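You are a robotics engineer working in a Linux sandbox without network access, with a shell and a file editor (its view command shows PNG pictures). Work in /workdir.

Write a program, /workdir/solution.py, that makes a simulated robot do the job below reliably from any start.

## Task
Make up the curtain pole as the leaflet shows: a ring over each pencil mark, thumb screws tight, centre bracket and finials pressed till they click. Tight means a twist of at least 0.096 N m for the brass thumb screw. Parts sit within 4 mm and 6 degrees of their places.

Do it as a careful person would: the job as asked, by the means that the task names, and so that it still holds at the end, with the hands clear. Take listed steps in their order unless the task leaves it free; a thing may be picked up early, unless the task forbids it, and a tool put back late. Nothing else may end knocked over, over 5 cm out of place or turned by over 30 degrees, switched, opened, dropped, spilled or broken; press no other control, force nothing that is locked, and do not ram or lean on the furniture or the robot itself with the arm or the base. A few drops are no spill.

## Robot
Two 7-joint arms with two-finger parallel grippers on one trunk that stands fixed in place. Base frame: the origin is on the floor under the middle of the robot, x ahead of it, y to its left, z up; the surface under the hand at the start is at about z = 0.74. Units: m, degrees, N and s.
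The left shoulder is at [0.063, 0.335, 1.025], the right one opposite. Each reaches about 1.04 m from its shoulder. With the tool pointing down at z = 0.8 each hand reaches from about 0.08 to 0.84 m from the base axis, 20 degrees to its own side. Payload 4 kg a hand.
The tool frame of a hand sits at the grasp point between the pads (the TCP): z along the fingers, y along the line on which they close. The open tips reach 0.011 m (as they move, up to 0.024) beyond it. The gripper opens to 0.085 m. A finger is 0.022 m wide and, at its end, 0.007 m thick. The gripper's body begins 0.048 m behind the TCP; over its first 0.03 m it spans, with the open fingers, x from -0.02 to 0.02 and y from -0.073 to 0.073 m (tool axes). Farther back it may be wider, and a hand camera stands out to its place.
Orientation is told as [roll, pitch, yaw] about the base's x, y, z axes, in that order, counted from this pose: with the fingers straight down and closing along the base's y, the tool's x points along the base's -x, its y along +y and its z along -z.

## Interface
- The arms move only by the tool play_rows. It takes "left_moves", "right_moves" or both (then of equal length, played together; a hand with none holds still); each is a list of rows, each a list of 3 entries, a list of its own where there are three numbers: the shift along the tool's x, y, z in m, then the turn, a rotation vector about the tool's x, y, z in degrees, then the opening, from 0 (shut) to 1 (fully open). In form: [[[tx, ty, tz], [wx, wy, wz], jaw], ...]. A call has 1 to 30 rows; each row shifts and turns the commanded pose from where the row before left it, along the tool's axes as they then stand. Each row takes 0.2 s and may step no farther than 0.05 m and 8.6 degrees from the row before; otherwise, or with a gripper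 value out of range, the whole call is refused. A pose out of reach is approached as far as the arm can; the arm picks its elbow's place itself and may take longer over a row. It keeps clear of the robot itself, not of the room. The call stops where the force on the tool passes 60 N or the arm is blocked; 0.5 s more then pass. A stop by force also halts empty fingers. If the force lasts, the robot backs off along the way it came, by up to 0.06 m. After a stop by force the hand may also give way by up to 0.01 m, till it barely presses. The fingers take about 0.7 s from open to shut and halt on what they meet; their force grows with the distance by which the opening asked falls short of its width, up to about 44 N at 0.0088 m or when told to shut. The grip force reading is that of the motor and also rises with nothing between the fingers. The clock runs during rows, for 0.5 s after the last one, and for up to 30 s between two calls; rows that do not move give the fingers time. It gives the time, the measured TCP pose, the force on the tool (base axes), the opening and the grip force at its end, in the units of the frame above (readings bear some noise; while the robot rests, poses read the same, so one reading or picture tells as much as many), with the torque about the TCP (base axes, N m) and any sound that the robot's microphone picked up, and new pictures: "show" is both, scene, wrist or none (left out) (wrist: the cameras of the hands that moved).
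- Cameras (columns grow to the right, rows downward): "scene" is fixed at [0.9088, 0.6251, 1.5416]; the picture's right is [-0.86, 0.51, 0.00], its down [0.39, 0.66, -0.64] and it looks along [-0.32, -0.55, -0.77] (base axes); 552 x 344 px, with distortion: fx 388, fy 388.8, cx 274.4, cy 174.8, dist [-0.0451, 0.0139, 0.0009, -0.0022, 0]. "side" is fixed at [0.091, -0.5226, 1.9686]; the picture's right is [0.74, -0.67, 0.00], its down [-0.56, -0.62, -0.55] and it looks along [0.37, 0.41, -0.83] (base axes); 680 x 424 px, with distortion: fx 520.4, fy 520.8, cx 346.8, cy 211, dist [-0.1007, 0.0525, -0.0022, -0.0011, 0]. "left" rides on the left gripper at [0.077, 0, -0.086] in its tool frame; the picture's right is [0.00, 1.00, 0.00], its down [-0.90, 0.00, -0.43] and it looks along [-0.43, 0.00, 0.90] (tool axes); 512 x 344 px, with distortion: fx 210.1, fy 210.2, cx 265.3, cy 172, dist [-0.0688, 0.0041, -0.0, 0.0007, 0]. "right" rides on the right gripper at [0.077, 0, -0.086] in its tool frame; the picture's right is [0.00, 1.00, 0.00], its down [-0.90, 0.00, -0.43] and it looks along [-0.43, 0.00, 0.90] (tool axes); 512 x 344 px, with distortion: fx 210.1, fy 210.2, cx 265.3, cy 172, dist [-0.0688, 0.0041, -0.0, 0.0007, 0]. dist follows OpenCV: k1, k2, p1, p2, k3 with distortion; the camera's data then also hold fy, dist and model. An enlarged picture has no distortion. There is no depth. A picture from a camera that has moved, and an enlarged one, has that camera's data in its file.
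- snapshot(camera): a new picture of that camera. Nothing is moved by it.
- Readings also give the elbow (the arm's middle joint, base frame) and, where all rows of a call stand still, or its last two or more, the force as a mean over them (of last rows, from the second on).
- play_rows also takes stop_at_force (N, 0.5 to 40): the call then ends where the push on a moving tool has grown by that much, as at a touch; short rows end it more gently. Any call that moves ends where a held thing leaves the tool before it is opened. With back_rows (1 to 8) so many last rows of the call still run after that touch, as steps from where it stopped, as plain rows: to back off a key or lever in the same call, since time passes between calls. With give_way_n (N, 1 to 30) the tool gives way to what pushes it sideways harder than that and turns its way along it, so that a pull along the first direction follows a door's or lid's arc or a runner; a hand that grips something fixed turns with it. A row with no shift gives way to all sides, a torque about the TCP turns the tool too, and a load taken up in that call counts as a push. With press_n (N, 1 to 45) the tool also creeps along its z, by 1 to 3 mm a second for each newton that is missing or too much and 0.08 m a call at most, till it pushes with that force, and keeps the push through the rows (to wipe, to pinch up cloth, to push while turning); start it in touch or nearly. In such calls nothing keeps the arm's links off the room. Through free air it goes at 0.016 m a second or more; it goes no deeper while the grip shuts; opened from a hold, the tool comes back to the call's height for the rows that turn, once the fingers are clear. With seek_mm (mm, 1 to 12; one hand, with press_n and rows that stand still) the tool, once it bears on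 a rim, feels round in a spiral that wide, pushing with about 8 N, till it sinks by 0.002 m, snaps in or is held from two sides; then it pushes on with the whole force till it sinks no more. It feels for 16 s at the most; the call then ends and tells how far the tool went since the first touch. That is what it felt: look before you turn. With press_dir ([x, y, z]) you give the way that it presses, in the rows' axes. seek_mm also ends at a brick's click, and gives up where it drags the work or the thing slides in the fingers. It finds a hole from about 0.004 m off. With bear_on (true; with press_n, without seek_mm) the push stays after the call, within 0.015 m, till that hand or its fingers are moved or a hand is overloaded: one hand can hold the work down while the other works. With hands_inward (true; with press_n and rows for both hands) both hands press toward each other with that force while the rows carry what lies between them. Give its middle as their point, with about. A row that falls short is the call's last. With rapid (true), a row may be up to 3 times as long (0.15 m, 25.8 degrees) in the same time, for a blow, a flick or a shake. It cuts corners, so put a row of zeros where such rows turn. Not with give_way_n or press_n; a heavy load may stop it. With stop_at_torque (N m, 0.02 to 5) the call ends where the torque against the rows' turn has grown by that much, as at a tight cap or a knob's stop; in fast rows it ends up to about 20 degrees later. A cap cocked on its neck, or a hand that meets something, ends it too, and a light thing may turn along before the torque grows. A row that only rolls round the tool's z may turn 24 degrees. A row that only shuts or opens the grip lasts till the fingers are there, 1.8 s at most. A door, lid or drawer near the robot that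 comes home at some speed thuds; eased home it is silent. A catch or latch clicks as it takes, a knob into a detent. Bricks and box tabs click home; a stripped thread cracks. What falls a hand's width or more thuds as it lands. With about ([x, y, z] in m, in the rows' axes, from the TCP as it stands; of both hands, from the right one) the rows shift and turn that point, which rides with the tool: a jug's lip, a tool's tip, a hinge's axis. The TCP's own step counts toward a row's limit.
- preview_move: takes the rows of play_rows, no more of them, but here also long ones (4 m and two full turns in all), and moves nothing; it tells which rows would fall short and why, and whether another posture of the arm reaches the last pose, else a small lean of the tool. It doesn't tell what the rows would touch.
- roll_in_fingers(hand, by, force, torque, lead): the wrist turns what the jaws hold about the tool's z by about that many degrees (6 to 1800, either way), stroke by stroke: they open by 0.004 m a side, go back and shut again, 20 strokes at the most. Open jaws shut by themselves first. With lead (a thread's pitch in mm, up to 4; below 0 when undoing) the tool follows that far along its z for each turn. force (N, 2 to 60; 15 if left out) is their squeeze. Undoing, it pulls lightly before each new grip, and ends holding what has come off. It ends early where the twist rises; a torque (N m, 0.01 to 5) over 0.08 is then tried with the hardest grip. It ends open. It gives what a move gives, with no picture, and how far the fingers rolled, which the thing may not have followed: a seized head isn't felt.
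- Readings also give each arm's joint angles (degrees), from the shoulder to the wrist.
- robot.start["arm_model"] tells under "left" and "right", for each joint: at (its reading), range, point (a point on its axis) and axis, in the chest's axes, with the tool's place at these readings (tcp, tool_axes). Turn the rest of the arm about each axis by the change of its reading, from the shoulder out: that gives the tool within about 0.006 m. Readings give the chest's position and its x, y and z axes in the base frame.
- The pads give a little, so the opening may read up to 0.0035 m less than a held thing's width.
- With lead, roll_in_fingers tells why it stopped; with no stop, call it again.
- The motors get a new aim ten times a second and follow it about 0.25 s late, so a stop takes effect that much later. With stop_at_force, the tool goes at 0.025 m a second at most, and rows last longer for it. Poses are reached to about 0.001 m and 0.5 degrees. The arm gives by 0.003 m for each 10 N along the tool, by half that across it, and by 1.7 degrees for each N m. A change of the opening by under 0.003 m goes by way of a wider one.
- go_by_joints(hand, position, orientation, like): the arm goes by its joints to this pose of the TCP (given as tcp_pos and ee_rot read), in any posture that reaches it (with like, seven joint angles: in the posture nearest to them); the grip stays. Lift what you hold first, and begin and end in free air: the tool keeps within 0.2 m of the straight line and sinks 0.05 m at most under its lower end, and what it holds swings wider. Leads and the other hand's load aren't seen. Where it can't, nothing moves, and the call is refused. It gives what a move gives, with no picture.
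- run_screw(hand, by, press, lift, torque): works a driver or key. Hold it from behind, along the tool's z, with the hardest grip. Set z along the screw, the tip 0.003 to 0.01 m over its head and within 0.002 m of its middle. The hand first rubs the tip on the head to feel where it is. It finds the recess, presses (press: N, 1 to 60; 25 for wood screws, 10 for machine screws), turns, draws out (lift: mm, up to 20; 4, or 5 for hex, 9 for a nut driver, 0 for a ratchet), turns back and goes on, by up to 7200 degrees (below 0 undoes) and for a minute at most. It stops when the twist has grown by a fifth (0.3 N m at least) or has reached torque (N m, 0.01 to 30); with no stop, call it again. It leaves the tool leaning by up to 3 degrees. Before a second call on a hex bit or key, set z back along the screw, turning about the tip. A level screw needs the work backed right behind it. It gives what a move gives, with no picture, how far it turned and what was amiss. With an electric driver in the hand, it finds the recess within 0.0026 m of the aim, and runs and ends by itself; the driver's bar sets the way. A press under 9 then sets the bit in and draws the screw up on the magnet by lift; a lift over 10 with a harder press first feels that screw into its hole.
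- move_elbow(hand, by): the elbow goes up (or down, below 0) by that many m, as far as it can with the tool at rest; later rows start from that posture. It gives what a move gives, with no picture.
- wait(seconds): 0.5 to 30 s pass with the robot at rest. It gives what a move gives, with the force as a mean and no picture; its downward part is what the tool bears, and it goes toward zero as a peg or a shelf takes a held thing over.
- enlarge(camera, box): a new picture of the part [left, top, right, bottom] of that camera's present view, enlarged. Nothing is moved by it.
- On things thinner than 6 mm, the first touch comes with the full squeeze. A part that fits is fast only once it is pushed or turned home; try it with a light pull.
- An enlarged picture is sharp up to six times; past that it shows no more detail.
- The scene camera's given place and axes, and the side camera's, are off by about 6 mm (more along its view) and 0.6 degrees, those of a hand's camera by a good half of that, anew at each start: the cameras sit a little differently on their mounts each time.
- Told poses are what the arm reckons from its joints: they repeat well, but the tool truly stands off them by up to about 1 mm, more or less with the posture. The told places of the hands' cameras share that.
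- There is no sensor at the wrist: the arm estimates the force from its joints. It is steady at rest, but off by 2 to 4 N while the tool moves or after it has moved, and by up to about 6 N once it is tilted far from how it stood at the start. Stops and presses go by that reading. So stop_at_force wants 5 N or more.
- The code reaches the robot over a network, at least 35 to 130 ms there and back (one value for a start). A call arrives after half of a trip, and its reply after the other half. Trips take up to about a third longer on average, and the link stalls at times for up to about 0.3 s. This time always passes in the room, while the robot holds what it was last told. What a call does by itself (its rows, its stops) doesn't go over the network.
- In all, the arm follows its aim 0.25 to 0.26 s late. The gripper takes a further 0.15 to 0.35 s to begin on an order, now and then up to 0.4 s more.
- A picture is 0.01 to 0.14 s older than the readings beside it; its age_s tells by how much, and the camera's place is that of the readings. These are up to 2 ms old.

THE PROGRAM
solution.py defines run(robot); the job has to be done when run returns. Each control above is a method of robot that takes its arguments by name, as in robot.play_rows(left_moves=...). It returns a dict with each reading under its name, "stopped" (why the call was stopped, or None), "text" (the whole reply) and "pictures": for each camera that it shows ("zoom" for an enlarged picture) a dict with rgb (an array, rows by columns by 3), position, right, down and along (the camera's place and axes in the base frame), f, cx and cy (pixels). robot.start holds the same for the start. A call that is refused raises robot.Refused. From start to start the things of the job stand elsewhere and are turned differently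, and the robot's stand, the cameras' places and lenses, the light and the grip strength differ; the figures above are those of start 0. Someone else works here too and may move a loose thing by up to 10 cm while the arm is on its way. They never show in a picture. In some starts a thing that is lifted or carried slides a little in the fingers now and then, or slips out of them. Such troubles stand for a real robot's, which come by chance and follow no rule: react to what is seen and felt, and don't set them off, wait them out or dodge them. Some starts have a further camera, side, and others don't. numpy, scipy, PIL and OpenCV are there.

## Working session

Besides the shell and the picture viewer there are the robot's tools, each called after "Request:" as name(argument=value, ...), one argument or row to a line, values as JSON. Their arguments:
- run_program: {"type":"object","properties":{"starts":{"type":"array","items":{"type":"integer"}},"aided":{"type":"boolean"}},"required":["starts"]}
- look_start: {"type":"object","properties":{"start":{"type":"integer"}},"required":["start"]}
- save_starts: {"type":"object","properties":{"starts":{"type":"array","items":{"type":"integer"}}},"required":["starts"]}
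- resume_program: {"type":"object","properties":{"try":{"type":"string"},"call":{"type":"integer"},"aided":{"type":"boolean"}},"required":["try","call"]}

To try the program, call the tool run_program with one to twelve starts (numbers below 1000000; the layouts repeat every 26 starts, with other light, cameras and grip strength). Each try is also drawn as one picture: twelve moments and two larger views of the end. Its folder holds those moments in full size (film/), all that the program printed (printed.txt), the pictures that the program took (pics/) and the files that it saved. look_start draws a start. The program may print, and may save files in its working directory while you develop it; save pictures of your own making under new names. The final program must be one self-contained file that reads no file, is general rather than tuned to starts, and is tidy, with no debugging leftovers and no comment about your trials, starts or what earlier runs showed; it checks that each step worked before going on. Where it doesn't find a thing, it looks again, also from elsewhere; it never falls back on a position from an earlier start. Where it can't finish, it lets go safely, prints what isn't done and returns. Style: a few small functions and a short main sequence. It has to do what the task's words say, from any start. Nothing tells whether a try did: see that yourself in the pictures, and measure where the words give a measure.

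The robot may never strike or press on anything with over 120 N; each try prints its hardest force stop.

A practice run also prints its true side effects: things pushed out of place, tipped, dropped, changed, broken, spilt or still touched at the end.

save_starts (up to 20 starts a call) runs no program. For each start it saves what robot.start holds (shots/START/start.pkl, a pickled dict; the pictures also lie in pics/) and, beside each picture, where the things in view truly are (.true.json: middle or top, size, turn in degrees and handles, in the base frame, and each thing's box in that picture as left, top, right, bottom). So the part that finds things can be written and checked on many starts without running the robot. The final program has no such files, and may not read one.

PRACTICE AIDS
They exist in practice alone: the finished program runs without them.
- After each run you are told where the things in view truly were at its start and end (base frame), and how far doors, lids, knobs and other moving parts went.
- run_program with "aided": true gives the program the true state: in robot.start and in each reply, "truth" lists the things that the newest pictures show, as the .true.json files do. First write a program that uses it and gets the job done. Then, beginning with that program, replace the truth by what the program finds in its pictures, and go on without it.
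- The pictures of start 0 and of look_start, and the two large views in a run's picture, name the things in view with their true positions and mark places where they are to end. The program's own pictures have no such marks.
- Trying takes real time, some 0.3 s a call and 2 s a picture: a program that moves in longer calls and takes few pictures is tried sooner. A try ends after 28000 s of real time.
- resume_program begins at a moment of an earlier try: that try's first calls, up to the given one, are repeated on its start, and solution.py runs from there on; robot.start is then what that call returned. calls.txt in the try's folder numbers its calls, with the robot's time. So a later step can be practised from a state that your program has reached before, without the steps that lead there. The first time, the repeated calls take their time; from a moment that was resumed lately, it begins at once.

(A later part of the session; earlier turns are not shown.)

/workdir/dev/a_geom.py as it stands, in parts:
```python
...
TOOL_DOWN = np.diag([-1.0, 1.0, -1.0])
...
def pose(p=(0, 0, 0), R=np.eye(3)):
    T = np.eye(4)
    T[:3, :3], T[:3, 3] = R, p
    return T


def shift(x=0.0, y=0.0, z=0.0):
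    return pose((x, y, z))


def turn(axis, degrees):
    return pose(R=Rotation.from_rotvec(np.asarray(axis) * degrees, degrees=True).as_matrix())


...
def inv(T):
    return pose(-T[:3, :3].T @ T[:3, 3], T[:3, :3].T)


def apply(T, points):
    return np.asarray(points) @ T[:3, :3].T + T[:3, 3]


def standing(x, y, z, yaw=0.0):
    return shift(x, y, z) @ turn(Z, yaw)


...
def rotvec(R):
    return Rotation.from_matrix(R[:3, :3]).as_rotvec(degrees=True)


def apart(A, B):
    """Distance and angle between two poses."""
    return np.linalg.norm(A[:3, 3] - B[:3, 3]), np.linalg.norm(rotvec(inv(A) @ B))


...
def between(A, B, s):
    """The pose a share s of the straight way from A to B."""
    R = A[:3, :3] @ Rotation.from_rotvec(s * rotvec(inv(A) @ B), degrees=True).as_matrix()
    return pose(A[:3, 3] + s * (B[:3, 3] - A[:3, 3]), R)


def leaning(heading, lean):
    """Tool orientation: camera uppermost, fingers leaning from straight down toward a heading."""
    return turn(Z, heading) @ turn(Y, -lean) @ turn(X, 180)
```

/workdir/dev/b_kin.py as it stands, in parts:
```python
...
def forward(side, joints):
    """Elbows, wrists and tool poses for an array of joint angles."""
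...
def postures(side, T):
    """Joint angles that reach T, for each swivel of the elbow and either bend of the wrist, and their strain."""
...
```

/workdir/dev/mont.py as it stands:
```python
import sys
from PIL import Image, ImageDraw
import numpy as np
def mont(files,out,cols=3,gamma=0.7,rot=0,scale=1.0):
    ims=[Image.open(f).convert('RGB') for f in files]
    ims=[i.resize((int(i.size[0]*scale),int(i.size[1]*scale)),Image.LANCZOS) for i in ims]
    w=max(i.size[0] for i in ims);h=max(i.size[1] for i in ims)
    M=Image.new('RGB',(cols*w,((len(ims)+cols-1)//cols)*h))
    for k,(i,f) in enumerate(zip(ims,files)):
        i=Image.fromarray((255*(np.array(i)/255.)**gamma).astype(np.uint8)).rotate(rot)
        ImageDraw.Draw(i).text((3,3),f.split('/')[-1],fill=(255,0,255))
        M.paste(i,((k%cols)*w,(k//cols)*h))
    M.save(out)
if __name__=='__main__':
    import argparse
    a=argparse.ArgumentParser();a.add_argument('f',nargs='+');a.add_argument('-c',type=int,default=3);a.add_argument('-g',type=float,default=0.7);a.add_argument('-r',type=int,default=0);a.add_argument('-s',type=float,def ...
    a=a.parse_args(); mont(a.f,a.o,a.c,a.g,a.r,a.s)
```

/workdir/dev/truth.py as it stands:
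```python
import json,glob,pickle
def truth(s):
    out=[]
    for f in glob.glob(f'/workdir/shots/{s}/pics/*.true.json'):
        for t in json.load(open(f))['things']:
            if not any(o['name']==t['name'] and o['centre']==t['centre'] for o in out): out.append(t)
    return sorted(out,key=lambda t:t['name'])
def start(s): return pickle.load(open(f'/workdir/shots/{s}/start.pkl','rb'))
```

```bash
cd /workdir/dev; cat > x_util.py <<'EOF'
import pickle,time
np.set_printoptions(precision=4,suppress=True,linewidth=170)
CAM=shift(0.077,0,-0.086)@pose(R=np.array([[0,1,0],[-0.9033,0,-0.429],[-0.429,0,0.9033]]).T)
def rpy(T): return Rotation.from_matrix(T[:3,:3]@TOOL_DOWN).as_euler('xyz',degrees=True).tolist()
def tool(r,h): return pose(r[h+'_tcp_pos'],Rotation.from_euler('xyz',r[h+'_ee_rot'],degrees=True).as_matrix()@TOOL_DOWN)
class H:
    def __init__(s,robot,side):
        s.r=robot;s.side=side;s.last=robot.start;s.cmd=tool(s.last,side);s.jaw=1.0
    @property
    def T(s): return tool(s.last,s.side)
    def pr(s,tag=''):
        r,h=s.last,s.side
        print(tag,r['time_s'],h,r[h+'_tcp_pos'],r[h+'_ee_rot'],'F',r[h+'_wrist_force'],'M',r[h+'_ft_torque'],r[h+'_finger_gap'],r[h+'_grip_force'],r['stopped'],{k:v for k,v in r.items() if k not in s.r.start and 'allow' not in k})
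    def joints(s,T):
        q,c=postures(s.side,T)
        c=c+(np.abs(q-s.last[s.side+'_joint angles']).max(1)/120)**2
        if not np.isfinite(c.min()): print('unreachable',s.side,T[:3,3]); return False
        t=s.last['time_s']
        s.last=s.r.go_by_joints(hand=s.side,position=T[:3,3].tolist(),orientation=rpy(T),like=q[c.argmin()].tolist())
        s.cmd=T.copy()
        print('joints',round(s.last['time_s']-t,1),q[c.argmin()].round(),s.last[s.side+'_joint angles'],np.round(apart(s.T,T),4),s.last['stopped'])
        return True
    def rows(s,A,Bp,step=0.03,ang=8):
        d,a=apart(A,Bp); n=max(1,int(np.ceil(max(d/step,a/ang)))); out=[]
        for i in range(n):
            D=inv(between(A,Bp,i/n))@between(A,Bp,(i+1)/n)
            out.append([D[:3,3].tolist(),rotvec(D).tolist(),s.jaw])
        return out
    def play(s,rows,**k):
        s.last=s.r.play_rows(**{s.side+'_moves':rows},**k); return s.last
    def move(s,T,step=0.03,ang=8,**k):
        rows=s.rows(s.cmd,T,step,ang)
        for i in range(0,len(rows),30):
            s.play(rows[i:i+30],**k)
            if s.last['stopped']: s.cmd=s.T; return s.last
        s.cmd=T.copy(); return s.last
    def grip(s,gap):
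        s.jaw=float(np.clip(gap/0.085,0,1)); s.play([[[0,0,0],[0,0,0],s.jaw]])
    def zoom(s,box,name=None):
        r=s.r.enlarge(camera=s.side,box=[int(v) for v in box]); p=r['pictures']['zoom']
        if name: pickle.dump(dict(p,side=s.side,T=s.T,q=s.last[s.side+'_joint angles'],gap=s.last[s.side+'_finger_gap']),open(name+'.pkl','wb')); cv2.imwrite(name+'.png',p['rgb'][...,::-1])
        return p
    def zoom_at(s,P,size,name=None):
        c=apply(inv(s.T@CAM),P); u,v=265.3+210.1*c[:2]/c[2]; w=max(size/c[2]*105,28.5)
        return s.zoom([max(0,u-1.49*w),max(0,v-w),min(512,u+1.49*w),min(344,v+w)],name)
def viewpose(P,heading,lean,dist,up=0):
    C=leaning(heading,lean)@CAM
    d=(C@turn(X,up))[:3,2]
    return pose(np.array(P)-dist*d,C[:3,:3])@inv(CAM)
EOF
cd ..; cat dev/a_geom.py dev/b_kin.py dev/x_util.py > solution.py; cat >> solution.py <<'EOF'
def run(robot):
    t0=time.time()
    L,R=H(robot,'left'),H(robot,'right')
    Bt=standing(0.783,0.087,0.76,-1)
    def views(h,P,name,size,lst,wide=False):
        for i,(hd,ln,d,up) in enumerate(lst):
            T=viewpose(P,hd,ln,d,up)
            if T[2,3]<0.9: print('low',name,i,T[2,3])
            if h.joints(T):
                h.zoom_at(P,size,f'{name}{i}')
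                if wide: h.zoom([0,0,512,344],f'{name}{i}w')
    R.joints(shift(0.5,-0.4,1.05)@leaning(0,30))
    views(L,Bt[:3,3],'Lten',0.1,[(0,40,0.3,0),(-30,60,0.3,10),(-60,45,0.28,-10),(20,70,0.3,20),(-20,25,0.28,20)],True)
    views(L,apply(Bt,[0,0.21,0]),'Lshoe',0.09,[(0,35,0.27,0),(-60,60,0.3,10),(40,70,0.3,20)])
    views(L,[0.716,0.28,0.751],'screw',0.04,[(0,30,0.28,0),(-30,70,0.3,25),(30,80,0.32,25)])
    views(L,[0.584,0.41,0.778],'ring',0.12,[(0,25,0.28,0),(-70,55,0.27,10),(-40,50,0.27,10),(70,55,0.27,10)])
    L.zoom([200,150,330,280],'Lopen'); L.grip(0); L.zoom([200,150,330,280],'Lshut');L.zoom([0,0,512,344],'Lshutw'); L.grip(0.085)
    L.joints(shift(0.5,0.45,1.05)@leaning(0,30))
    views(R,Bt[:3,3],'Rten',0.1,[(0,50,0.3,0),(30,60,0.3,10),(60,45,0.28,-10),(-10,70,0.3,20),(30,35,0.28,20)],True)
    views(R,[0.61,-0.015,0.764],'pole',0.17,[(18,25,0.3,0),(18,55,0.3,10),(80,60,0.3,10)])
    views(R,[0.644,-0.224,0.779],'eb',0.09,[(24,65,0.28,20),(-66,65,0.28,20),(0,25,0.3,0)])
    views(R,[0.704,-0.262,0.765],'fin',0.06,[(50,75,0.3,25),(-60,70,0.3,25)])
    views(R,[0.661,-0.435,0.781],'cb',0.1,[(-43,25,0.3,0),(-43,70,0.28,20),(47,70,0.28,20),(0,60,0.3,10)])
    print('real',time.time()-t0)
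EOF
```

```text
(no output)
```

Request:
run_program(
  starts=[0],
)

```text
start 0: the program ran to its end; ended at 175 s after 75 calls; force stops 3, the hardest at 84 N; side effects: cp rest on the floor; cp pole0 on the floor; cp pole1 on the floor; picture: runs/008_start0/film.png
truly, at the start (base frame, m): oak batten middle [0.783, 0.087, 0.758], turned -91.0 degrees; half pole middle [0.586, -0.022, 0.764], turned -162.0 degrees; end bracket middle [0.855, 0.058, 0.779], turned -6.0 degrees; half pole middle [0.637, -0.011, 0.764], turned -162.0 degrees; end bracket middle [0.644, -0.224, 0.779], turned 24.0 degrees; brass curtain ring middle [0.585, 0.444, 0.778], turned -91.0 degrees; brass curtain ring middle [0.584, 0.41, 0.778], turned -91.0 degrees; brass curtain ring middle [0.584, 0.376, 0.778], turned -91.0 degrees; brass curtain ring middle [0.583, 0.342, 0.778], turned -91.0 degrees; brass curtain ring middle [0.583, 0.308, 0.778], turned -91.0 degrees; brass curtain ring middle [0.582, 0.274, 0.778], turned -91.0 degrees; centre bracket middle [0.661, -0.435, 0.781], turned -133.0 degrees; brass thumb screw middle [0.578, 0.217, 0.751], turned 67.0 degrees; brass ball finial middle [0.704, -0.262, 0.765], turned -95.0 degrees; brass thumb screw middle [0.716, 0.28, 0.751], turned 172.0 degrees; brass ball finial middle [0.764, -0.284, 0.765], turned 104.0 degrees
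truly, at the end (base frame, m): oak batten middle [0.795, 0.237, 0.758], turned -91.0 degrees; half pole middle [-0.02, -0.356, 0.008], turned 156.0 degrees; end bracket middle [0.855, 0.058, 0.779], turned -6.0 degrees; half pole middle [0.343, -0.179, 0.008], turned 143.0 degrees; end bracket middle [0.595, -0.258, 0.751], turned -169.0 degrees; brass curtain ring middle [0.552, 0.473, 0.778], turned -91.0 degrees; brass curtain ring middle [0.552, 0.439, 0.778], turned -91.0 degrees; brass curtain ring middle [0.55, 0.409, 0.778], turned -91.0 degrees; brass curtain ring middle [0.546, 0.376, 0.779], turned -93.0 degrees; brass curtain ring middle [0.55, 0.337, 0.778], turned -91.0 degrees; brass curtain ring middle [0.55, 0.307, 0.778], turned -91.0 degrees; centre bracket middle [0.612, -0.492, 0.753], turned -84.0 degrees; brass thumb screw middle [0.578, 0.217, 0.751], turned 67.0 degrees; brass ball finial middle [0.785, -0.026, 0.765], turned 179.0 degrees; brass thumb screw middle [0.716, 0.28, 0.751], turned 172.0 degrees; brass ball finial middle [0.698, -0.163, 0.755], turned 25.0 degrees
3
joints 6.8 [  29.   48.  -13.   98. -117.  -78.   30.] [28.8, 48.4, -13.3, 97.9, -117.5, -77.6, 30.5] [0.0004 0.1414] None
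joints 7.0 [-86.   8. -71. 111.  -2.  38.  19.] [-80.7, 9.5, -64.7, 109.2, -1.1, 38.3, 19.1] [0.0004 0.2647] None
joints 91.4 [ 34.  50. -26.  79. -93. -51.  75.] [34.5, 50.6, -24.5, 78.9, -93.4, -49.8, 74.7] [0.0002 0.3606] None
low Rten 1 0.8639394123804516
joints 4.8 [  3.  53. -39. 117. -19. -48.  40.] [4.0, 53.8, -38.4, 116.6, -18.9, -48.4, 39.8] [0.0005 0.2909] None
joints 5.0 [  8.  56. -24.  61. -19.  33.  57.] [6.9, 56.6, -25.6, 60.7, -17.2, 32.4, 56.9] [0.0004 0.2236] None
low Rten 3 0.7869307612286977
joints 5.9 [ 66.  70.   0.  80. -88. -66.  32.] [66.0, 70.4, -0.1, 80.2, -88.0, -65.8, 31.5] [0.0005 0.2089] None
low Rten 4 0.8888562582468238
joints 5.5 [30. 40.  0. 91. -0. 14.  0.] [29.4, 39.6, -0.6, 91.5, 0.6, 14.1, -0.3] [0.0005 0.1414] None
joints 2.7 [ 22.  30. -18.  91.  27.  39. -36.] [22.4, 30.4, -16.8, 90.7, 25.0, 38.2, -33.9] [0.0003 0.3678] None
low pole 1 0.8827657655867851
unreachable right [ 0.4531 -0.066   0.8828]
low pole 2 0.8679394123804516
joints 5.8 [-22.  51. -13.  98. 117. -59. -38.] [-21.5, 51.5, -11.2, 97.7, 116.4, -60.0, -37.8] [0.0003 0.1441] None
low eb 0 0.8145766768233236
unreachable right [ 0.4649 -0.3038  0.8146]
low eb 1 0.8145766768233236
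joints 9.1 [  61.   78.   20.   48.   35.   91. -127.] [61.5, 77.0, 21.1, 48.8, 34.4, 91.0, -126.8] [0.0006 0.2387] None
joints 4.9 [-14.  28. -41.  98.  40.  42. -46.] [-12.9, 28.9, -39.8, 96.6, 40.5, 42.7, -45.6] [0.0002 0.2236] None
low fin 0 0.7480538953512667
joints 5.1 [-66.  79. -28.  97. 120. -53. -19.] [-57.8, 67.7, -30.3, 98.8, 112.1, -47.6, -25.2] [0.1037 3.8747] stopped (right hand): the force on the tool passed its limit at 61 N (the readings are from after the stop); the commanded pose is now the measured one
low fin 1 0.7678226841459174
joints 8.5 [  61.   82.   20.   52.   42.   84. -132.] [61.2, 81.5, 21.1, 53.3, 41.0, 83.2, -130.8] [0.0023 0.3852] None
joints 4.1 [-11.  30. -18.  88.  36.  51. -67.] [-10.5, 30.0, -17.2, 87.7, 35.0, 50.6, -65.9] [0.001 0.1  ] None
low cb 1 0.7993507612286976
joints 7.5 [ 43.  63.   0. 125. -84. -71.  -8.] [44.5, 62.8, 1.9, 124.9, -83.3, -69.1, -8.4] [0.0001 0.296 ] None
low cb 2 0.7993507612286976
joints 8.1 [-86.  80. -49.  85. -20.  53. 124.] [-85.9, 81.0, -49.6, 83.5, -19.0, 53.5, 123.0] [0.0003 0.2996] None
low cb 3 0.8849394123804516
unreachable right [ 0.4863 -0.435   0.8849]
real 186.33547067642212
```

```bash
cd /workdir/runs; ls
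```

```text
003_start0
004_start0
005_start0
006_start0
007_start0
008_start0
```

```bash
cd /workdir/runs/008_start0; head -30 printed.txt | cut -c1-200; python3 /workdir/dev/mont.py -c 4 -s 0.75 Lten0w.png Lten?.png Lshoe?.png screw?.png ring?.png Lopen.png Lshut.png Lshutw.png
```

```text
joints 6.8 [-14.   1.   0. 113. -11.  37.  21.] [-18.6, 0.9, -4.8, 113.1, -11.0, 37.1, 20.8] [0.0003 0.2236] None
joints 11.8 [ 29.  37.   0.  89.  48.  24. -68.] [29.3, 37.2, 1.4, 89.2, 45.3, 24.0, -65.6] [0.0003 0.2236] None
low Lten 1 0.8639394123804516
joints 4.6 [ -7.  45. -14. 127.  23. -48.   6.] [-6.8, 44.9, -14.0, 126.6, 24.2, -47.1, 6.0] [0.0006 0.3606] None
joints 5.4 [-10.  52. -25.  70. -29.  39.  78.] [-10.2, 52.6, -24.9, 69.5, -29.1, 38.8, 78.2] [0.0003 0.1   ] None
low Lten 3 0.7869307612286977
joints 5.9 [ 66.  67.  10.  95. -92. -59.  19.] [65.7, 66.8, 9.9, 95.5, -91.7, -59.8, 19.4] [0.0006 0.241 ] None
joints 5.6 [18. 35.  0. 88. -2. 31.  3.] [17.3, 35.2, -0.2, 88.4, -2.4, 31.3, 4.4] [0.0008 0.3162] None
joints 1.9 [  4.  36.   0.  93.   8.  16. -11.] [3.8, 36.2, 0.3, 93.2, 6.4, 15.7, -9.2] [0.0003 0.1645] None
low Lshoe 1 0.8639394123804516
joints 6.1 [-29.  63.  11.  67. 108. -81. -50.] [-29.1, 62.7, 12.2, 67.3, 107.8, -81.2, -50.4] [0.0007 0.2053] None
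low Lshoe 2 0.7869307612286977
joints 10.2 [ 28.  72. -31.  93. -77. -95.  23.] [29.2, 72.0, -28.3, 92.7, -77.8, -92.7, 22.6] [0.0004 0.1497] None
joints 5.9 [ -24.   39.  -49.   99. -116.  -37.  123.] [-23.9, 40.6, -48.8, 97.7, -114.9, -37.5, 122.0] [0.0006 0.1   ] None
low screw 1 0.7538226841459174
joints 4.1 [-93. 103. -62. 128.  -5. -13. 120.] [-52.0, 61.8, -49.1, 110.8, -65.8, -15.4, 123.8] [ 0.1017 35.6756] stopped (left hand): the force on the tool passed its limit at 84 N (the readings are
low screw 2 0.7180258953660686
joints 2.4 [ 54.  83.  -8. 106. -85. -89.  -8.] [-43.8, 58.6, -46.4, 110.2, -71.3, -23.2, 114.1] [ 0.2771 64.9104] stopped (left hand): the force on the tool passed its limit at 67 N (the readings are
joints 4.6 [  9.  19.  28. 112. -31.  30.  40.] [7.3, 18.1, 25.8, 112.5, -30.3, 29.8, 39.5] [0.0008 0.2617] None
low ring 1 0.8736490520927123
joints 4.3 [-66.  62. -34.  72. -20.  76. 121.] [-55.3, 56.3, -27.4, 77.5, -21.4, 69.6, 110.4] [ 0.0613 12.6181] stopped (left hand): the arm was blocked (forearm on something outside); the commanded 
low ring 2 0.8859929926575676
joints 2.7 [-83.  45. -44. 115. -38.  34. 122.] [-83.4, 46.4, -44.5, 114.3, -37.1, 33.8, 121.3] [0.0004 0.2236] None
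low ring 3 0.8736490520927123
joints 6.8 [  29.   48.  -13.   98. -117.  -78.   30.] [28.8, 48.4, -13.3, 97.9, -117.5, -77.6, 30.5] [0.0004 0.1414] None
joints 7.0 [-86.   8. -71. 111.  -2.  38.  19.] [-80.7, 9.5, -64.7, 109.2, -1.1, 38.3, 19.1] [0.0004 0.2647] None
joints 91.4 [ 34.  50. -26.  79. -93. -51.  75.] [34.5, 50.6, -24.5, 78.9, -93.4, -49.8, 74.7] [0.0002 0.3606] None
low Rten 1 0.8639394123804516
joints 4.8 [  3.  53. -39. 117. -19. -48.  40.] [4.0, 53.8, -38.4, 116.6, -18.9, -48.4, 39.8] [0.0005 0.2909] None
joints 5.0 [  8.  56. -24.  61. -19.  33.  57.] [6.9, 56.6, -25.6, 60.7, -17.2, 32.4, 56.9] [0.0004 0.2236] None
```

View /workdir/pics/m.png

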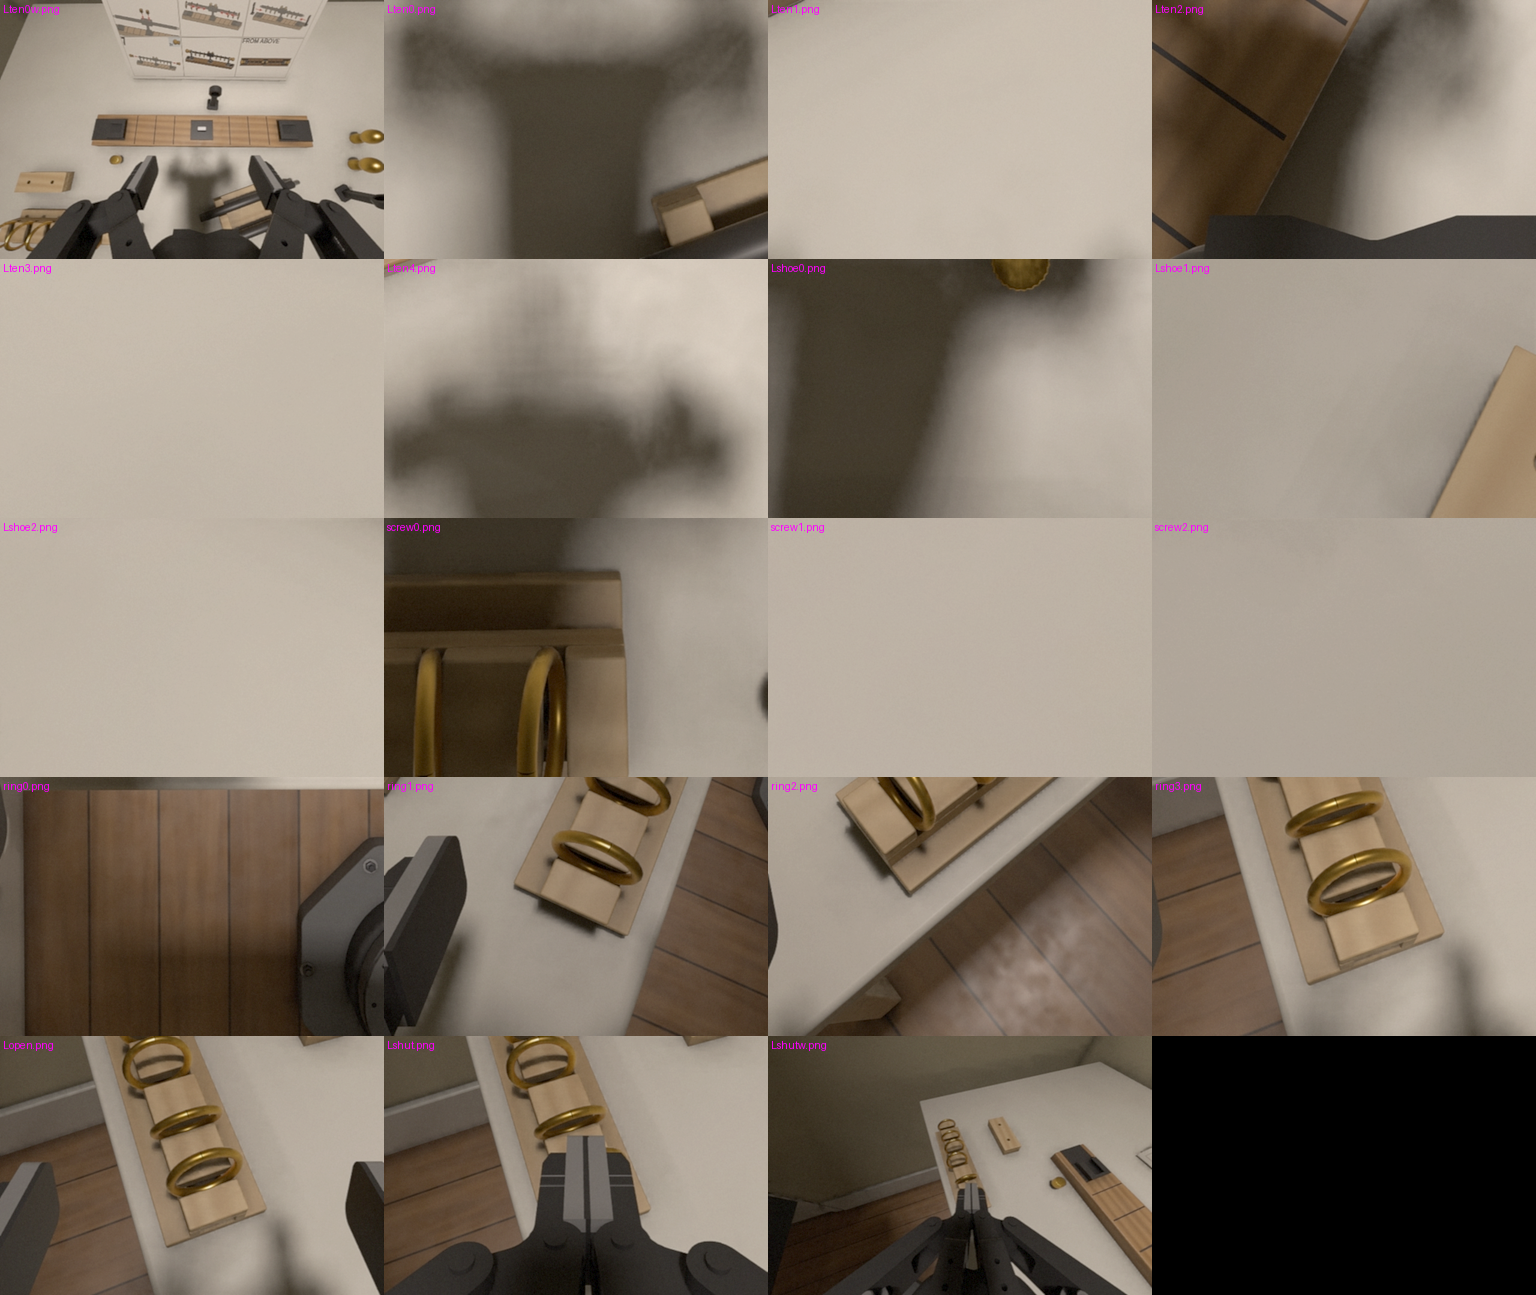

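```bash
cd /workdir/dev; sed -i 's/u,v=265.3+210.1\*c\[:2\]\/c\[2\]/u,v=np.array([265.3,172])+210.1*c[:2]\/c[2]/' x_util.py
cat > /tmp/o.py <<'EOF'
import sys; sys.path.insert(0,'/workdir/dev')
from truth import *
import numpy as np, cv2
def ortho(p,z,xs,ys):
    P=np.stack(np.broadcast_arrays(xs[:,None],ys[None,:],z),-1)-p['position']
    c=P@np.array([p['right'],p['down'],p['along']]).T
    x,y=c[...,0]/c[...,2],c[...,1]/c[...,2]; r2=x*x+y*y; k=p['dist']; g=1+k[0]*r2+k[1]*r2*r2
    return cv2.remap(p['rgb'],(p['cx']+p['f']*x*g).astype('f4'),(p['cy']+p['fy']*y*g).astype('f4'),cv2.INTER_LINEAR)
xs=np.arange(1.35,0.35,-0.004);ys=np.arange(0.85,-0.85,-0.004)
ims=[]
for s in range(26):
    o=ortho(start(s)['pictures']['side'],0.74,xs,ys); o=(255*(o/255.)**0.7).astype('u1')
    for x in (0.5,1.0): o[np.abs(xs-x).argmin(),::3]=(255,0,0)
    for y in (-0.5,0,0.5): o[::3,np.abs(ys-y).argmin()]=(255,0,0)
    cv2.putText(o,str(s),(5,20),0,0.7,(0,255,0),2); ims.append(o)
ims+= [ims[0]*0]*2
cv2.imwrite('/workdir/pics/m.png',np.vstack([np.hstack(ims[i:i+4]) for i in range(0,28,4)])[...,::-1])
EOF
python3 /tmp/o.py
```

```text
(no output)
```

View /workdir/pics/m.png

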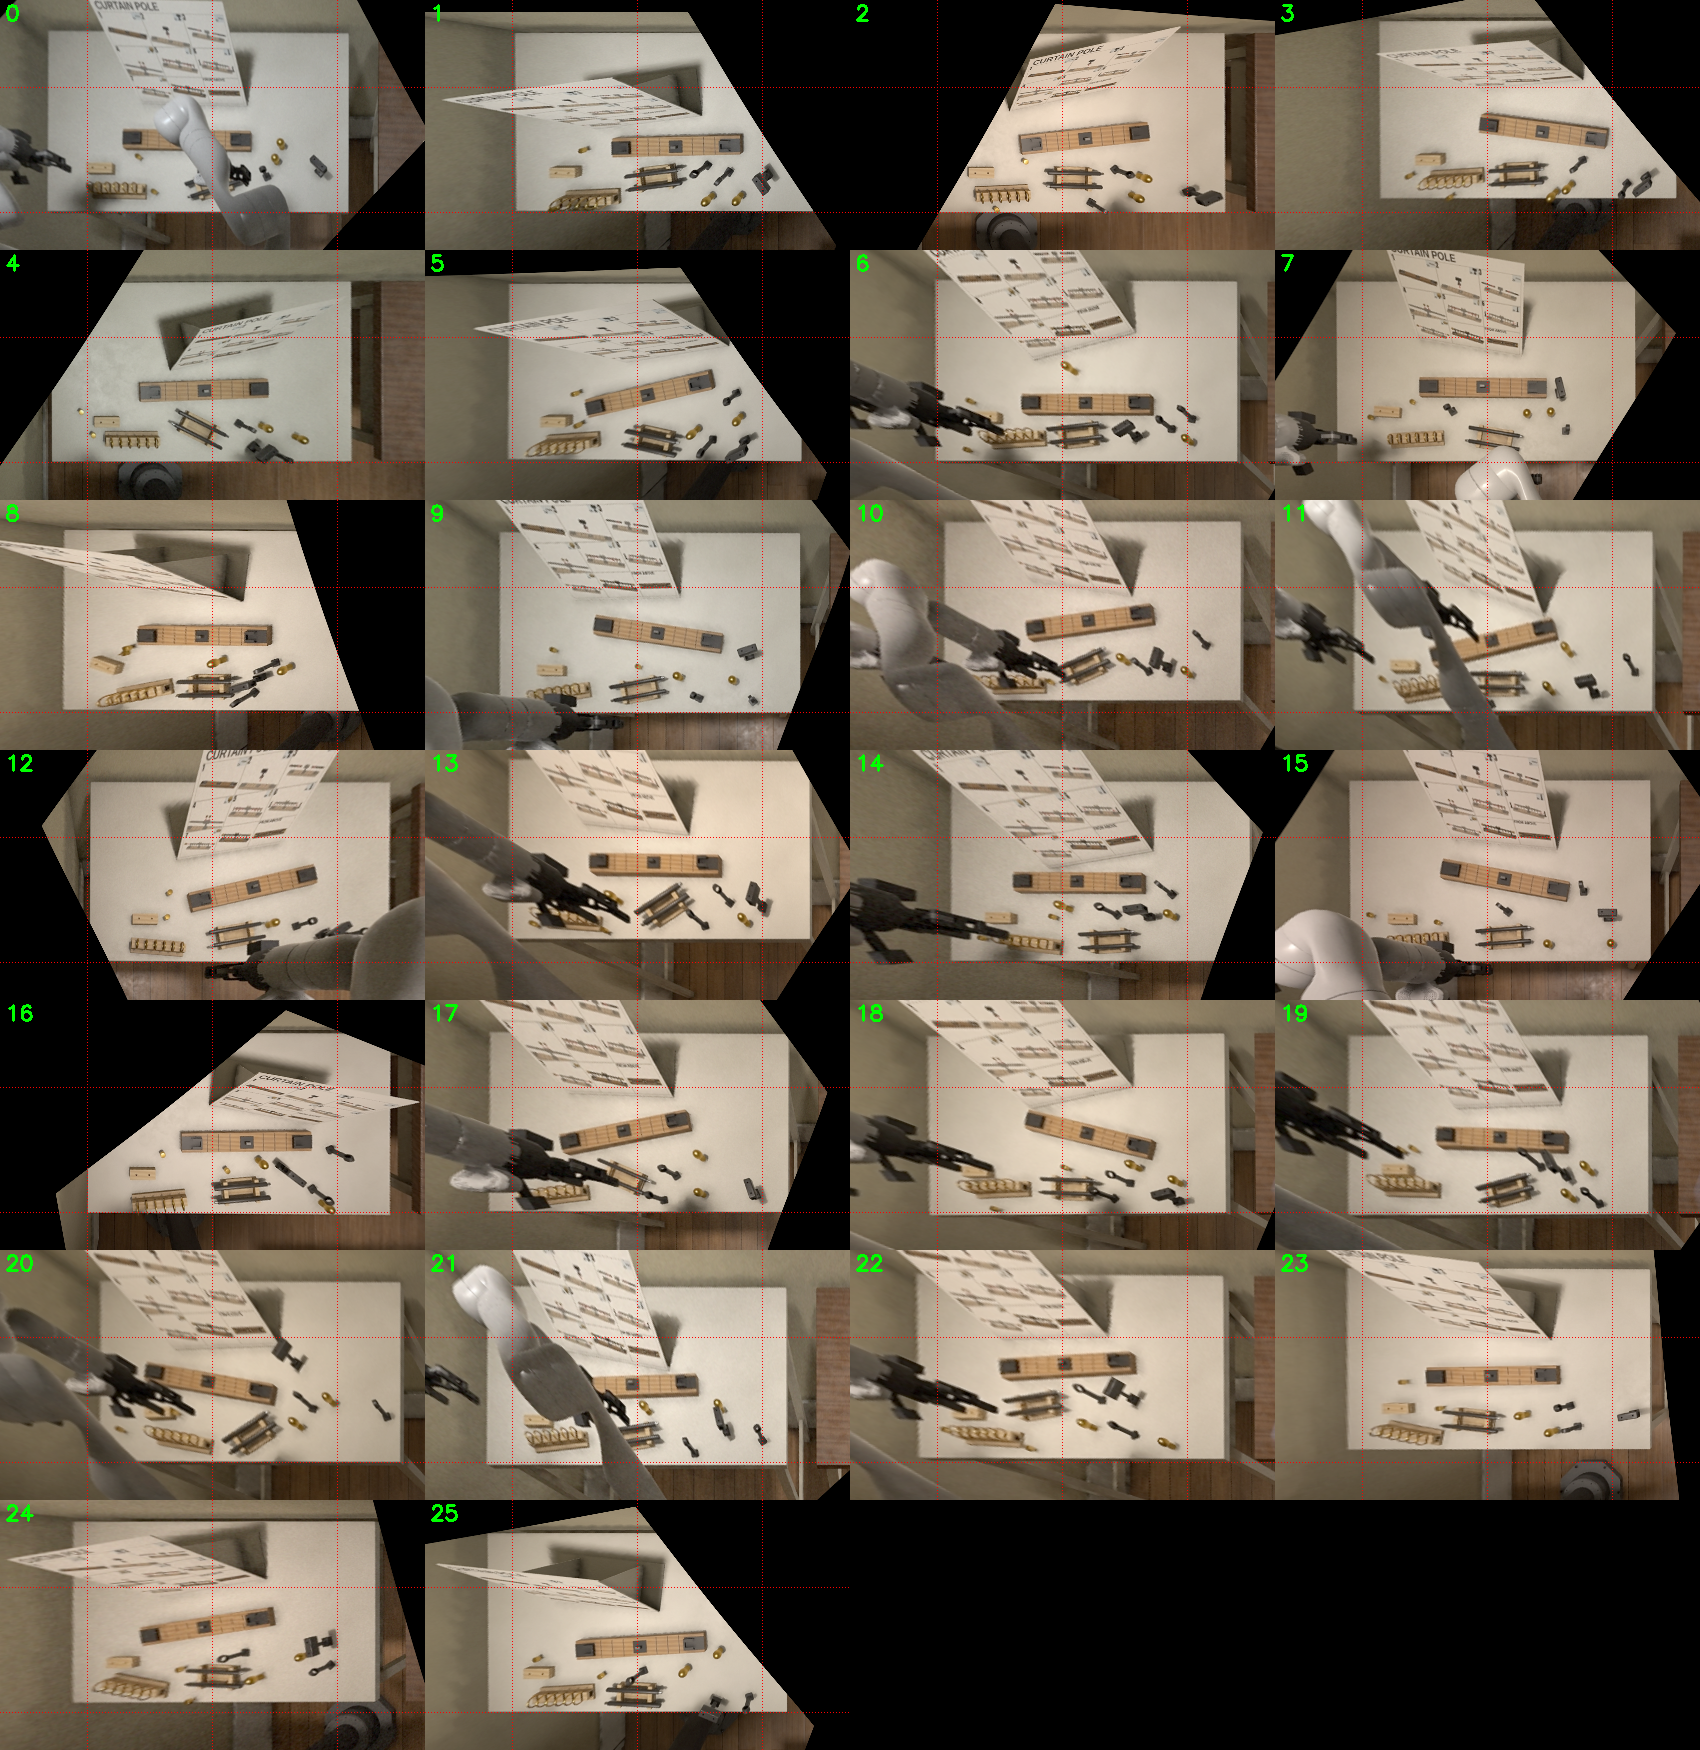

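```bash
cd /workdir; cat dev/a_geom.py dev/b_kin.py dev/x_util.py > solution.py; cat >> solution.py <<'EOF'
def run(robot):
    t0=time.time()
    L,R=H(robot,'left'),H(robot,'right')
    T={}
    for t in robot.start['truth']: T.setdefault(t['name'].split()[-1] if 'bracket' not in t['name'] else t['name'].split()[0],[]).append(t)
    b=T['batten'][0]; hd0=(b['yaw']+180)%180-90
    Bt=standing(b['centre'][0],b['centre'][1],0.76,hd0)
    def views(h,P,name,size,lst,more=()):
        for i,(hd,ln,d,up) in enumerate(lst):
            V=viewpose(P,hd,ln,d,up)
            while V[2,3]<0.885:
                d+=0.01; V=viewpose(P,hd,ln,d,up)
            q,c=postures(h.side,V)
            if not np.isfinite(c.min()) or forward(h.side,q[c.argmin()])[0][1]>0.5 or V[2,3]>1.1: print('skip',name,i); continue
            if h.joints(V):
                h.zoom_at(P,size,f'{name}{i}')
                for k,(Q,sz) in enumerate(more): 
                    try: h.zoom_at(Q,sz,f'{name}{i}_{k}')
                    except Exception as e: print(e)
    R.joints(shift(0.5,-0.4,1.05)@leaning(0,30))
    ends=[(apply(Bt,[0,0.17,0]),0.13),(apply(Bt,[0,-0.17,0]),0.13)]
    views(L,Bt[:3,3],'Lten',0.1,[(0,40,0.3,0),(-30,65,0.3,0),(-55,45,0.28,-10),(10,60,0.3,-5),(-20,25,0.28,15)],ends)
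    L.zoom([0,0,512,344],'Lwide');L.zoom([220,150,310,210],'Lnarrow'); L.zoom([150,100,380,254],'Lmid')
    views(L,apply(Bt,[0,0.21,0]),'Lshoe',0.09,[(0,30,0.24,0),(-60,60,0.26,0)])
    views(L,T['screw'][1]['centre'],'screw',0.04,[(0,30,0.26,0),(-20,70,0.28,0)])
    views(L,np.mean([t['centre'] for t in T['ring']],0),'ring',0.16,[(0,25,0.28,0),(-30,40,0.27,0)])
    L.grip(0); L.zoom([200,150,330,280],'Lshut');L.zoom([0,0,512,344],'Lshutw'); L.grip(0.085);L.zoom([0,0,512,344],'Lopenw')
    L.joints(shift(0.5,0.4,1.05)@leaning(0,30))
    views(R,Bt[:3,3],'Rten',0.1,[(0,50,0.3,0),(30,65,0.3,0),(55,45,0.28,-10),(10,60,0.3,-5),(30,35,0.28,15)],ends)
    views(R,np.mean([t['centre'] for t in T['pole']],0),'pole',0.17,[(18,25,0.28,0),(60,55,0.3,0)])
    e=T['end'][1]; views(R,e['centre'],'eb',0.09,[(0,25,0.26,0),(-30,65,0.28,0)])
    views(R,T['finial'][0]['centre'],'fin',0.06,[(-30,70,0.28,0)])
    views(R,T['centre'][0]['centre'],'cb',0.1,[(-43,25,0.26,0),(30,60,0.28,0)])
    print('real',time.time()-t0)
EOF
```

```text
(no output)
```

Request:
run_program(
  starts=[0,21],
  aided=true,
)

```text
start 0: the program ran to its end; ended at 102 s after 72 calls; force stops 0; side effects: none; picture: runs/009_start0/film.png
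truly, at the start (base frame, m): oak batten middle [0.783, 0.087, 0.758], turned -91.0 degrees; half pole middle [0.586, -0.022, 0.764], turned -162.0 degrees; end bracket middle [0.855, 0.058, 0.779], turned -6.0 degrees; half pole middle [0.637, -0.011, 0.764], turned -162.0 degrees; end bracket middle [0.644, -0.224, 0.779], turned 24.0 degrees; brass curtain ring middle [0.585, 0.444, 0.778], turned -91.0 degrees; brass curtain ring middle [0.584, 0.41, 0.778], turned -91.0 degrees; brass curtain ring middle [0.584, 0.376, 0.778], turned -91.0 degrees; brass curtain ring middle [0.583, 0.342, 0.778], turned -91.0 degrees; brass curtain ring middle [0.583, 0.308, 0.778], turned -91.0 degrees; brass curtain ring middle [0.582, 0.274, 0.778], turned -91.0 degrees; centre bracket middle [0.661, -0.435, 0.781], turned -133.0 degrees; brass thumb screw middle [0.578, 0.217, 0.751], turned 67.0 degrees; brass ball finial middle [0.704, -0.262, 0.765], turned -95.0 degrees; brass thumb screw middle [0.716, 0.28, 0.751], turned 172.0 degrees; brass ball finial middle [0.764, -0.284, 0.765], turned 104.0 degrees
truly, at the end (base frame, m): oak batten middle [0.783, 0.087, 0.758], turned -91.0 degrees; half pole middle [0.586, -0.022, 0.764], turned -162.0 degrees; end bracket middle [0.855, 0.058, 0.779], turned -6.0 degrees; half pole middle [0.637, -0.011, 0.764], turned -162.0 degrees; end bracket middle [0.644, -0.224, 0.779], turned 24.0 degrees; brass curtain ring middle [0.585, 0.444, 0.778], turned -91.0 degrees; brass curtain ring middle [0.584, 0.41, 0.778], turned -91.0 degrees; brass curtain ring middle [0.584, 0.376, 0.778], turned -91.0 degrees; brass curtain ring middle [0.583, 0.342, 0.778], turned -91.0 degrees; brass curtain ring middle [0.583, 0.308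, 0.778], turned -91.0 degrees; brass curtain ring middle [0.582, 0.274, 0.778], turned -91.0 degrees; centre bracket middle [0.661, -0.435, 0.781], turned -133.0 degrees; brass thumb screw middle [0.578, 0.217, 0.751], turned 67.0 degrees; brass ball finial middle [0.704, -0.262, 0.765], turned -95.0 degrees; brass thumb screw middle [0.716, 0.28, 0.751], turned 172.0 degrees; brass ball finial middle [0.764, -0.284, 0.765], turned 104.0 degrees
.4, 0.9, 89.0, 46.1, 24.5, -66.2] [0.0007 0.2537] None
joints 4.8 [ -5.  46. -14. 124.  24. -51.   5.] [-5.6, 45.7, -14.0, 123.9, 23.9, -50.5, 4.9] [0.0006 0.3266] None
joints 5.3 [-10.  50. -26.  75. -29.  32.  74.] [-10.6, 50.8, -26.8, 74.2, -27.1, 32.0, 73.1] [0.0003 0.2236] None
joints 4.9 [ 42.  44.   0. 102. -76. -44.  38.] [41.8, 43.9, 0.7, 102.6, -75.8, -43.8, 38.0] [0.0004 0.1441] None
joints 5.0 [18. 38.  0. 83. -2. 35.  3.] [17.7, 37.4, 0.0, 82.7, -1.9, 34.8, 3.7] [0.0004 0.1   ] None
joints 2.8 [ -5.  42. -15.  85.  27.  26. -25.] [-4.6, 42.4, -13.6, 84.4, 24.6, 26.0, -22.4] [0.0007 0.4472] None
skip Lshoe 1
joints 1.6 [ -5.  34. -17. 100.  38.  21. -39.] [-5.3, 34.2, -17.1, 99.2, 37.0, 21.4, -37.8] [0.0009 0.2   ] None
skip screw 1
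joints 2.2 [-27.  18. -29. 113.  18.  27. -13.] [-26.1, 18.9, -27.1, 112.4, 17.3, 26.3, -11.8] [0.0004 0.1   ] None
joints 3.3 [-77.  39. -71. 124.  27.  14.  26.] [-76.0, 40.8, -68.5, 122.2, 27.8, 13.9, 27.4] [0.0002 0.2672] None
joints 2.3 [-93.   7. -86. 113.   5.  37.   6.] [-82.4, 8.2, -74.9, 111.5, 5.3, 36.7, 6.4] [0.0004 0.2001] None
joints 46.3 [ 34.  50. -26.  79. -93. -51.  75.] [34.4, 50.7, -24.9, 79.1, -92.7, -50.3, 74.2] [0.0006 0.389 ] None
joints 5.3 [ 12.  50. -27. 114. -11. -48.  26.] [11.5, 50.6, -26.5, 113.6, -10.2, -47.4, 25.6] [0.0004 0.2319] None
joints 4.8 [  8.  54. -25.  66. -14.  27.  49.] [7.7, 54.8, -26.2, 65.1, -11.5, 26.2, 47.1] [0.0001 0.2399] None
joints 4.3 [ 45.  46.   0.  96. -63. -34.  38.] [45.2, 46.2, 0.2, 96.5, -62.2, -34.1, 37.9] [0.0004 0.1553] None
joints 4.2 [30. 41.  0. 86. -0. 18.  0.] [30.0, 40.9, 0.5, 86.2, -2.2, 17.7, 1.9] [0.0005 0.3824] None
joints 2.3 [ 34.  31.   0.  93.  12.  33. -24.] [33.4, 30.5, 0.1, 93.0, 11.9, 32.8, -24.1] [0.0006 0.1   ] None
joints 5.1 [-15.  35. -17. 122.  82. -37. -28.] [-15.2, 35.2, -18.2, 121.2, 82.4, -36.7, -28.0] [0.0005 0.252 ] None
joints 4.4 [ -0.  27. -20. 102.  31.  32. -40.] [-1.9, 28.5, -22.8, 100.7, 33.8, 32.7, -41.7] [0.0008 0.1414] None
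joints 6.8 [ 35.  49. -27. 119. -86. -84.  18.] [37.5, 48.6, -23.7, 118.3, -86.3, -81.3, 17.5] [0.0004 0.2641] None
joints 1.3 [ 33.  52. -26. 118. -80. -87.  16.] [30.9, 53.2, -28.1, 117.6, -79.4, -89.3, 16.6] [0.0005 0.2996] None
joints 4.9 [ -28.   39.  -48.   92. -120.  -58.   95.] [-27.6, 40.3, -47.3, 90.6, -120.0, -57.9, 95.5] [0.0008 0.1961] None
joints 5.1 [-88.  59. -62. 116. -38.  15. 116.] [-86.7, 60.5, -61.1, 114.5, -37.8, 15.0, 117.1] [0.0005 0.2236] None
real 111.03560733795166

start 21: the program ran to its end; ended at 119 s after 72 calls; force stops 0; side effects: none; picture: runs/009_start21/film.png
truly, at the start (base frame, m): oak batten middle [0.808, 0.001, 0.758], turned -88.0 degrees; half pole middle [0.583, 0.0, 0.764], turned -171.0 degrees; end bracket middle [0.549, -0.234, 0.779], turned -81.0 degrees; half pole middle [0.635, 0.003, 0.764], turned -171.0 degrees; end bracket middle [0.6, -0.505, 0.779], turned 32.0 degrees; brass curtain ring middle [0.581, 0.38, 0.778], turned -83.0 degrees; brass curtain ring middle [0.585, 0.346, 0.778], turned -83.0 degrees; brass curtain ring middle [0.589, 0.312, 0.778], turned -83.0 degrees; brass curtain ring middle [0.593, 0.279, 0.778], turned -83.0 degrees; brass curtain ring middle [0.597, 0.245, 0.778], turned -83.0 degrees; brass curtain ring middle [0.601, 0.211, 0.778], turned -83.0 degrees; centre bracket middle [0.637, -0.361, 0.781], turned -168.0 degrees; brass thumb screw middle [0.787, 0.377, 0.751], turned -120.0 degrees; brass ball finial middle [0.714, -0.051, 0.765], turned 28.0 degrees; brass thumb screw middle [0.712, 0.094, 0.751], turned 30.0 degrees; brass ball finial middle [0.721, -0.34, 0.765], turned -11.0 degrees
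truly, at the end (base frame, m): oak batten middle [0.808, 0.001, 0.758], turned -88.0 degrees; half pole middle [0.583, 0.0, 0.764], turned -171.0 degrees; end bracket middle [0.549, -0.234, 0.779], turned -81.0 degrees; half pole middle [0.635, 0.003, 0.764], turned -171.0 degrees; end bracket middle [0.6, -0.505, 0.779], turned 32.0 degrees; brass curtain ring middle [0.581, 0.38, 0.778], turned -83.0 degrees; brass curtain ring middle [0.585, 0.346, 0.778], turned -83.0 degrees; brass curtain ring middle [0.589, 0.312, 0.778], turned -83.0 degrees; brass curtain ring middle [0.593, 0.279, 0.778], turned -83.0 degrees; brass curtain ring middle [0.597, 0.245, 0.778], turned -83.0 degrees; brass curtain ring middle [0.601, 0.211, 0.778], turned -83.0 degrees; centre bracket middle [0.637, -0.361, 0.781], turned -168.0 degrees; brass thumb screw middle [0.787, 0.377, 0.751], turned -120.0 degrees; brass ball finial middle [0.714, -0.051, 0.765], turned 28.0 degrees; brass thumb screw middle [0.712, 0.094, 0.751], turned 30.0 degrees; brass ball finial middle [0.721, -0.34, 0.765], turned -11.0 degrees
, 73.0, -112.0, -46.0, 102.1] [0.0007 0.1851] None
joints 6.9 [ -9.  53. -39. 117.  -2. -45.  34.] [-8.3, 53.8, -37.0, 115.8, -0.9, -44.6, 32.7] [0.0005 0.109 ] None
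joints 5.1 [ -0.  54. -25.  65. -21.  32.  61.] [-0.4, 54.7, -25.2, 64.9, -20.4, 31.3, 61.1] [0.0004 0.2834] None
joints 5.2 [ 47.  51.   0.  85. -90. -46.  53.] [45.9, 50.5, -1.1, 85.6, -89.6, -46.7, 53.3] [0.0005 0.241 ] None
joints 6.0 [25. 44.  0. 69.  3. 42. -7.] [25.2, 44.3, 0.2, 69.2, 2.8, 41.5, -6.8] [0.0002 0.2236] None
joints 3.2 [  5.  45. -14.  79.  32.  31. -36.] [5.2, 45.2, -12.8, 78.4, 30.0, 30.9, -34.4] [0.0005 0.3163] None
joints 5.8 [-29.  58. -12.  75. 118. -59. -57.] [-27.2, 57.4, -9.0, 74.9, 115.5, -60.2, -56.4] [0.0003 0.3162] None
joints 5.5 [ 28.  38.   0.  89.  29.  29. -50.] [27.2, 38.1, -0.4, 89.4, 29.9, 28.4, -51.1] [0.0007 0.3463] None
skip screw 1
joints 2.9 [-16.  19. -28. 112.  26.  29. -29.] [-16.1, 19.9, -27.2, 110.9, 26.1, 28.4, -28.4] [0.0004 0.2075] None
joints 4.2 [-64.  31. -62. 127.  10.   6.  34.] [-62.5, 33.1, -60.2, 125.6, 13.1, 5.6, 32.3] [0.0001 0.1309] None
joints 2.6 [-93.   7. -86. 113.   5.  37.   6.] [-82.4, 8.2, -74.7, 111.4, 4.8, 37.0, 6.8] [0.0004 0.2647] None
joints 64.2 [ 31.  44. -14.  89. -91. -37.  71.] [31.7, 44.4, -12.8, 89.3, -90.6, -36.5, 69.3] [0.001  0.3606] None
joints 5.9 [ -9.  53. -39. 117.  -2. -45.  34.] [-8.0, 53.9, -37.1, 115.6, -1.5, -44.6, 33.2] [0.0004 0.2319] None
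joints 5.1 [  0.  54. -25.  65. -21.  32.  61.] [-0.3, 54.7, -25.3, 64.8, -20.4, 31.2, 60.9] [0.0005 0.2915] None
joints 4.5 [ 35.  43.   0. 104. -44. -33.  25.] [33.7, 43.4, -2.1, 104.3, -43.2, -33.5, 26.2] [0.0005 0.2236] None
joints 4.1 [ 11.  40. -15.  89.  13.  17.  -1.] [10.8, 40.7, -15.1, 88.7, 11.7, 17.3, 0.7] [0.0002 0.2   ] None
joints 2.6 [ 35.  32.   0.  91.  13.  34. -27.] [35.2, 31.4, -0.2, 91.5, 13.5, 33.5, -26.9] [0.0007 0.3162] None
joints 4.3 [-23.  38. -33. 122.  77. -27. -23.] [-23.1, 38.7, -33.5, 121.3, 78.3, -26.8, -22.9] [0.0005 0.1414] None
joints 3.9 [-53.  29. -40. 105.  20.  29.   5.] [-51.7, 29.6, -38.2, 104.2, 19.0, 28.8, 6.3] [0.0007 0.2236] None
skip eb 1
joints 7.3 [ 57.  61. -11.  79. -99. -84.  40.] [57.0, 60.9, -11.8, 78.8, -98.5, -84.3, 40.5] [0.0004 0.1059] None
joints 4.2 [ -13.   33.  -35.   95. -128.  -54.   91.] [-12.5, 34.5, -35.0, 94.4, -127.8, -54.5, 90.5] [0.0005 0.1   ] None
joints 5.7 [-89.  64. -73. 129. -37.  -3. 114.] [-87.7, 66.7, -71.9, 127.8, -36.2, -4.1, 115.1] [0.0004 0.2828] None
real 126.27117037773132
```

```bash
cd /workdir/runs; ls; grep -h -E "skip|real|unreach" 009*/printed.txt 010*/printed.txt
```

```text
003_start0
004_start0
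005_start0
006_start0
007_start0
008_start0
009_start0
009_start21
skip Lshoe 1
skip screw 1
real 111.03560733795166
skip screw 1
skip eb 1
real 126.27117037773132grep: 010*/printed.txt: No such file or directory
```

```bash
cd /workdir/runs/009_start0; python3 /workdir/dev/mont.py -c 4 -s 0.8 -g 0.8 Lten0.png Lten0_0.png Lten1.png Lten3_1.png Lshoe0.png screw0.png ring0.png pole0.png eb0.png eb1.png cb0.png Lshutw.png
```

```text
(no output)
```

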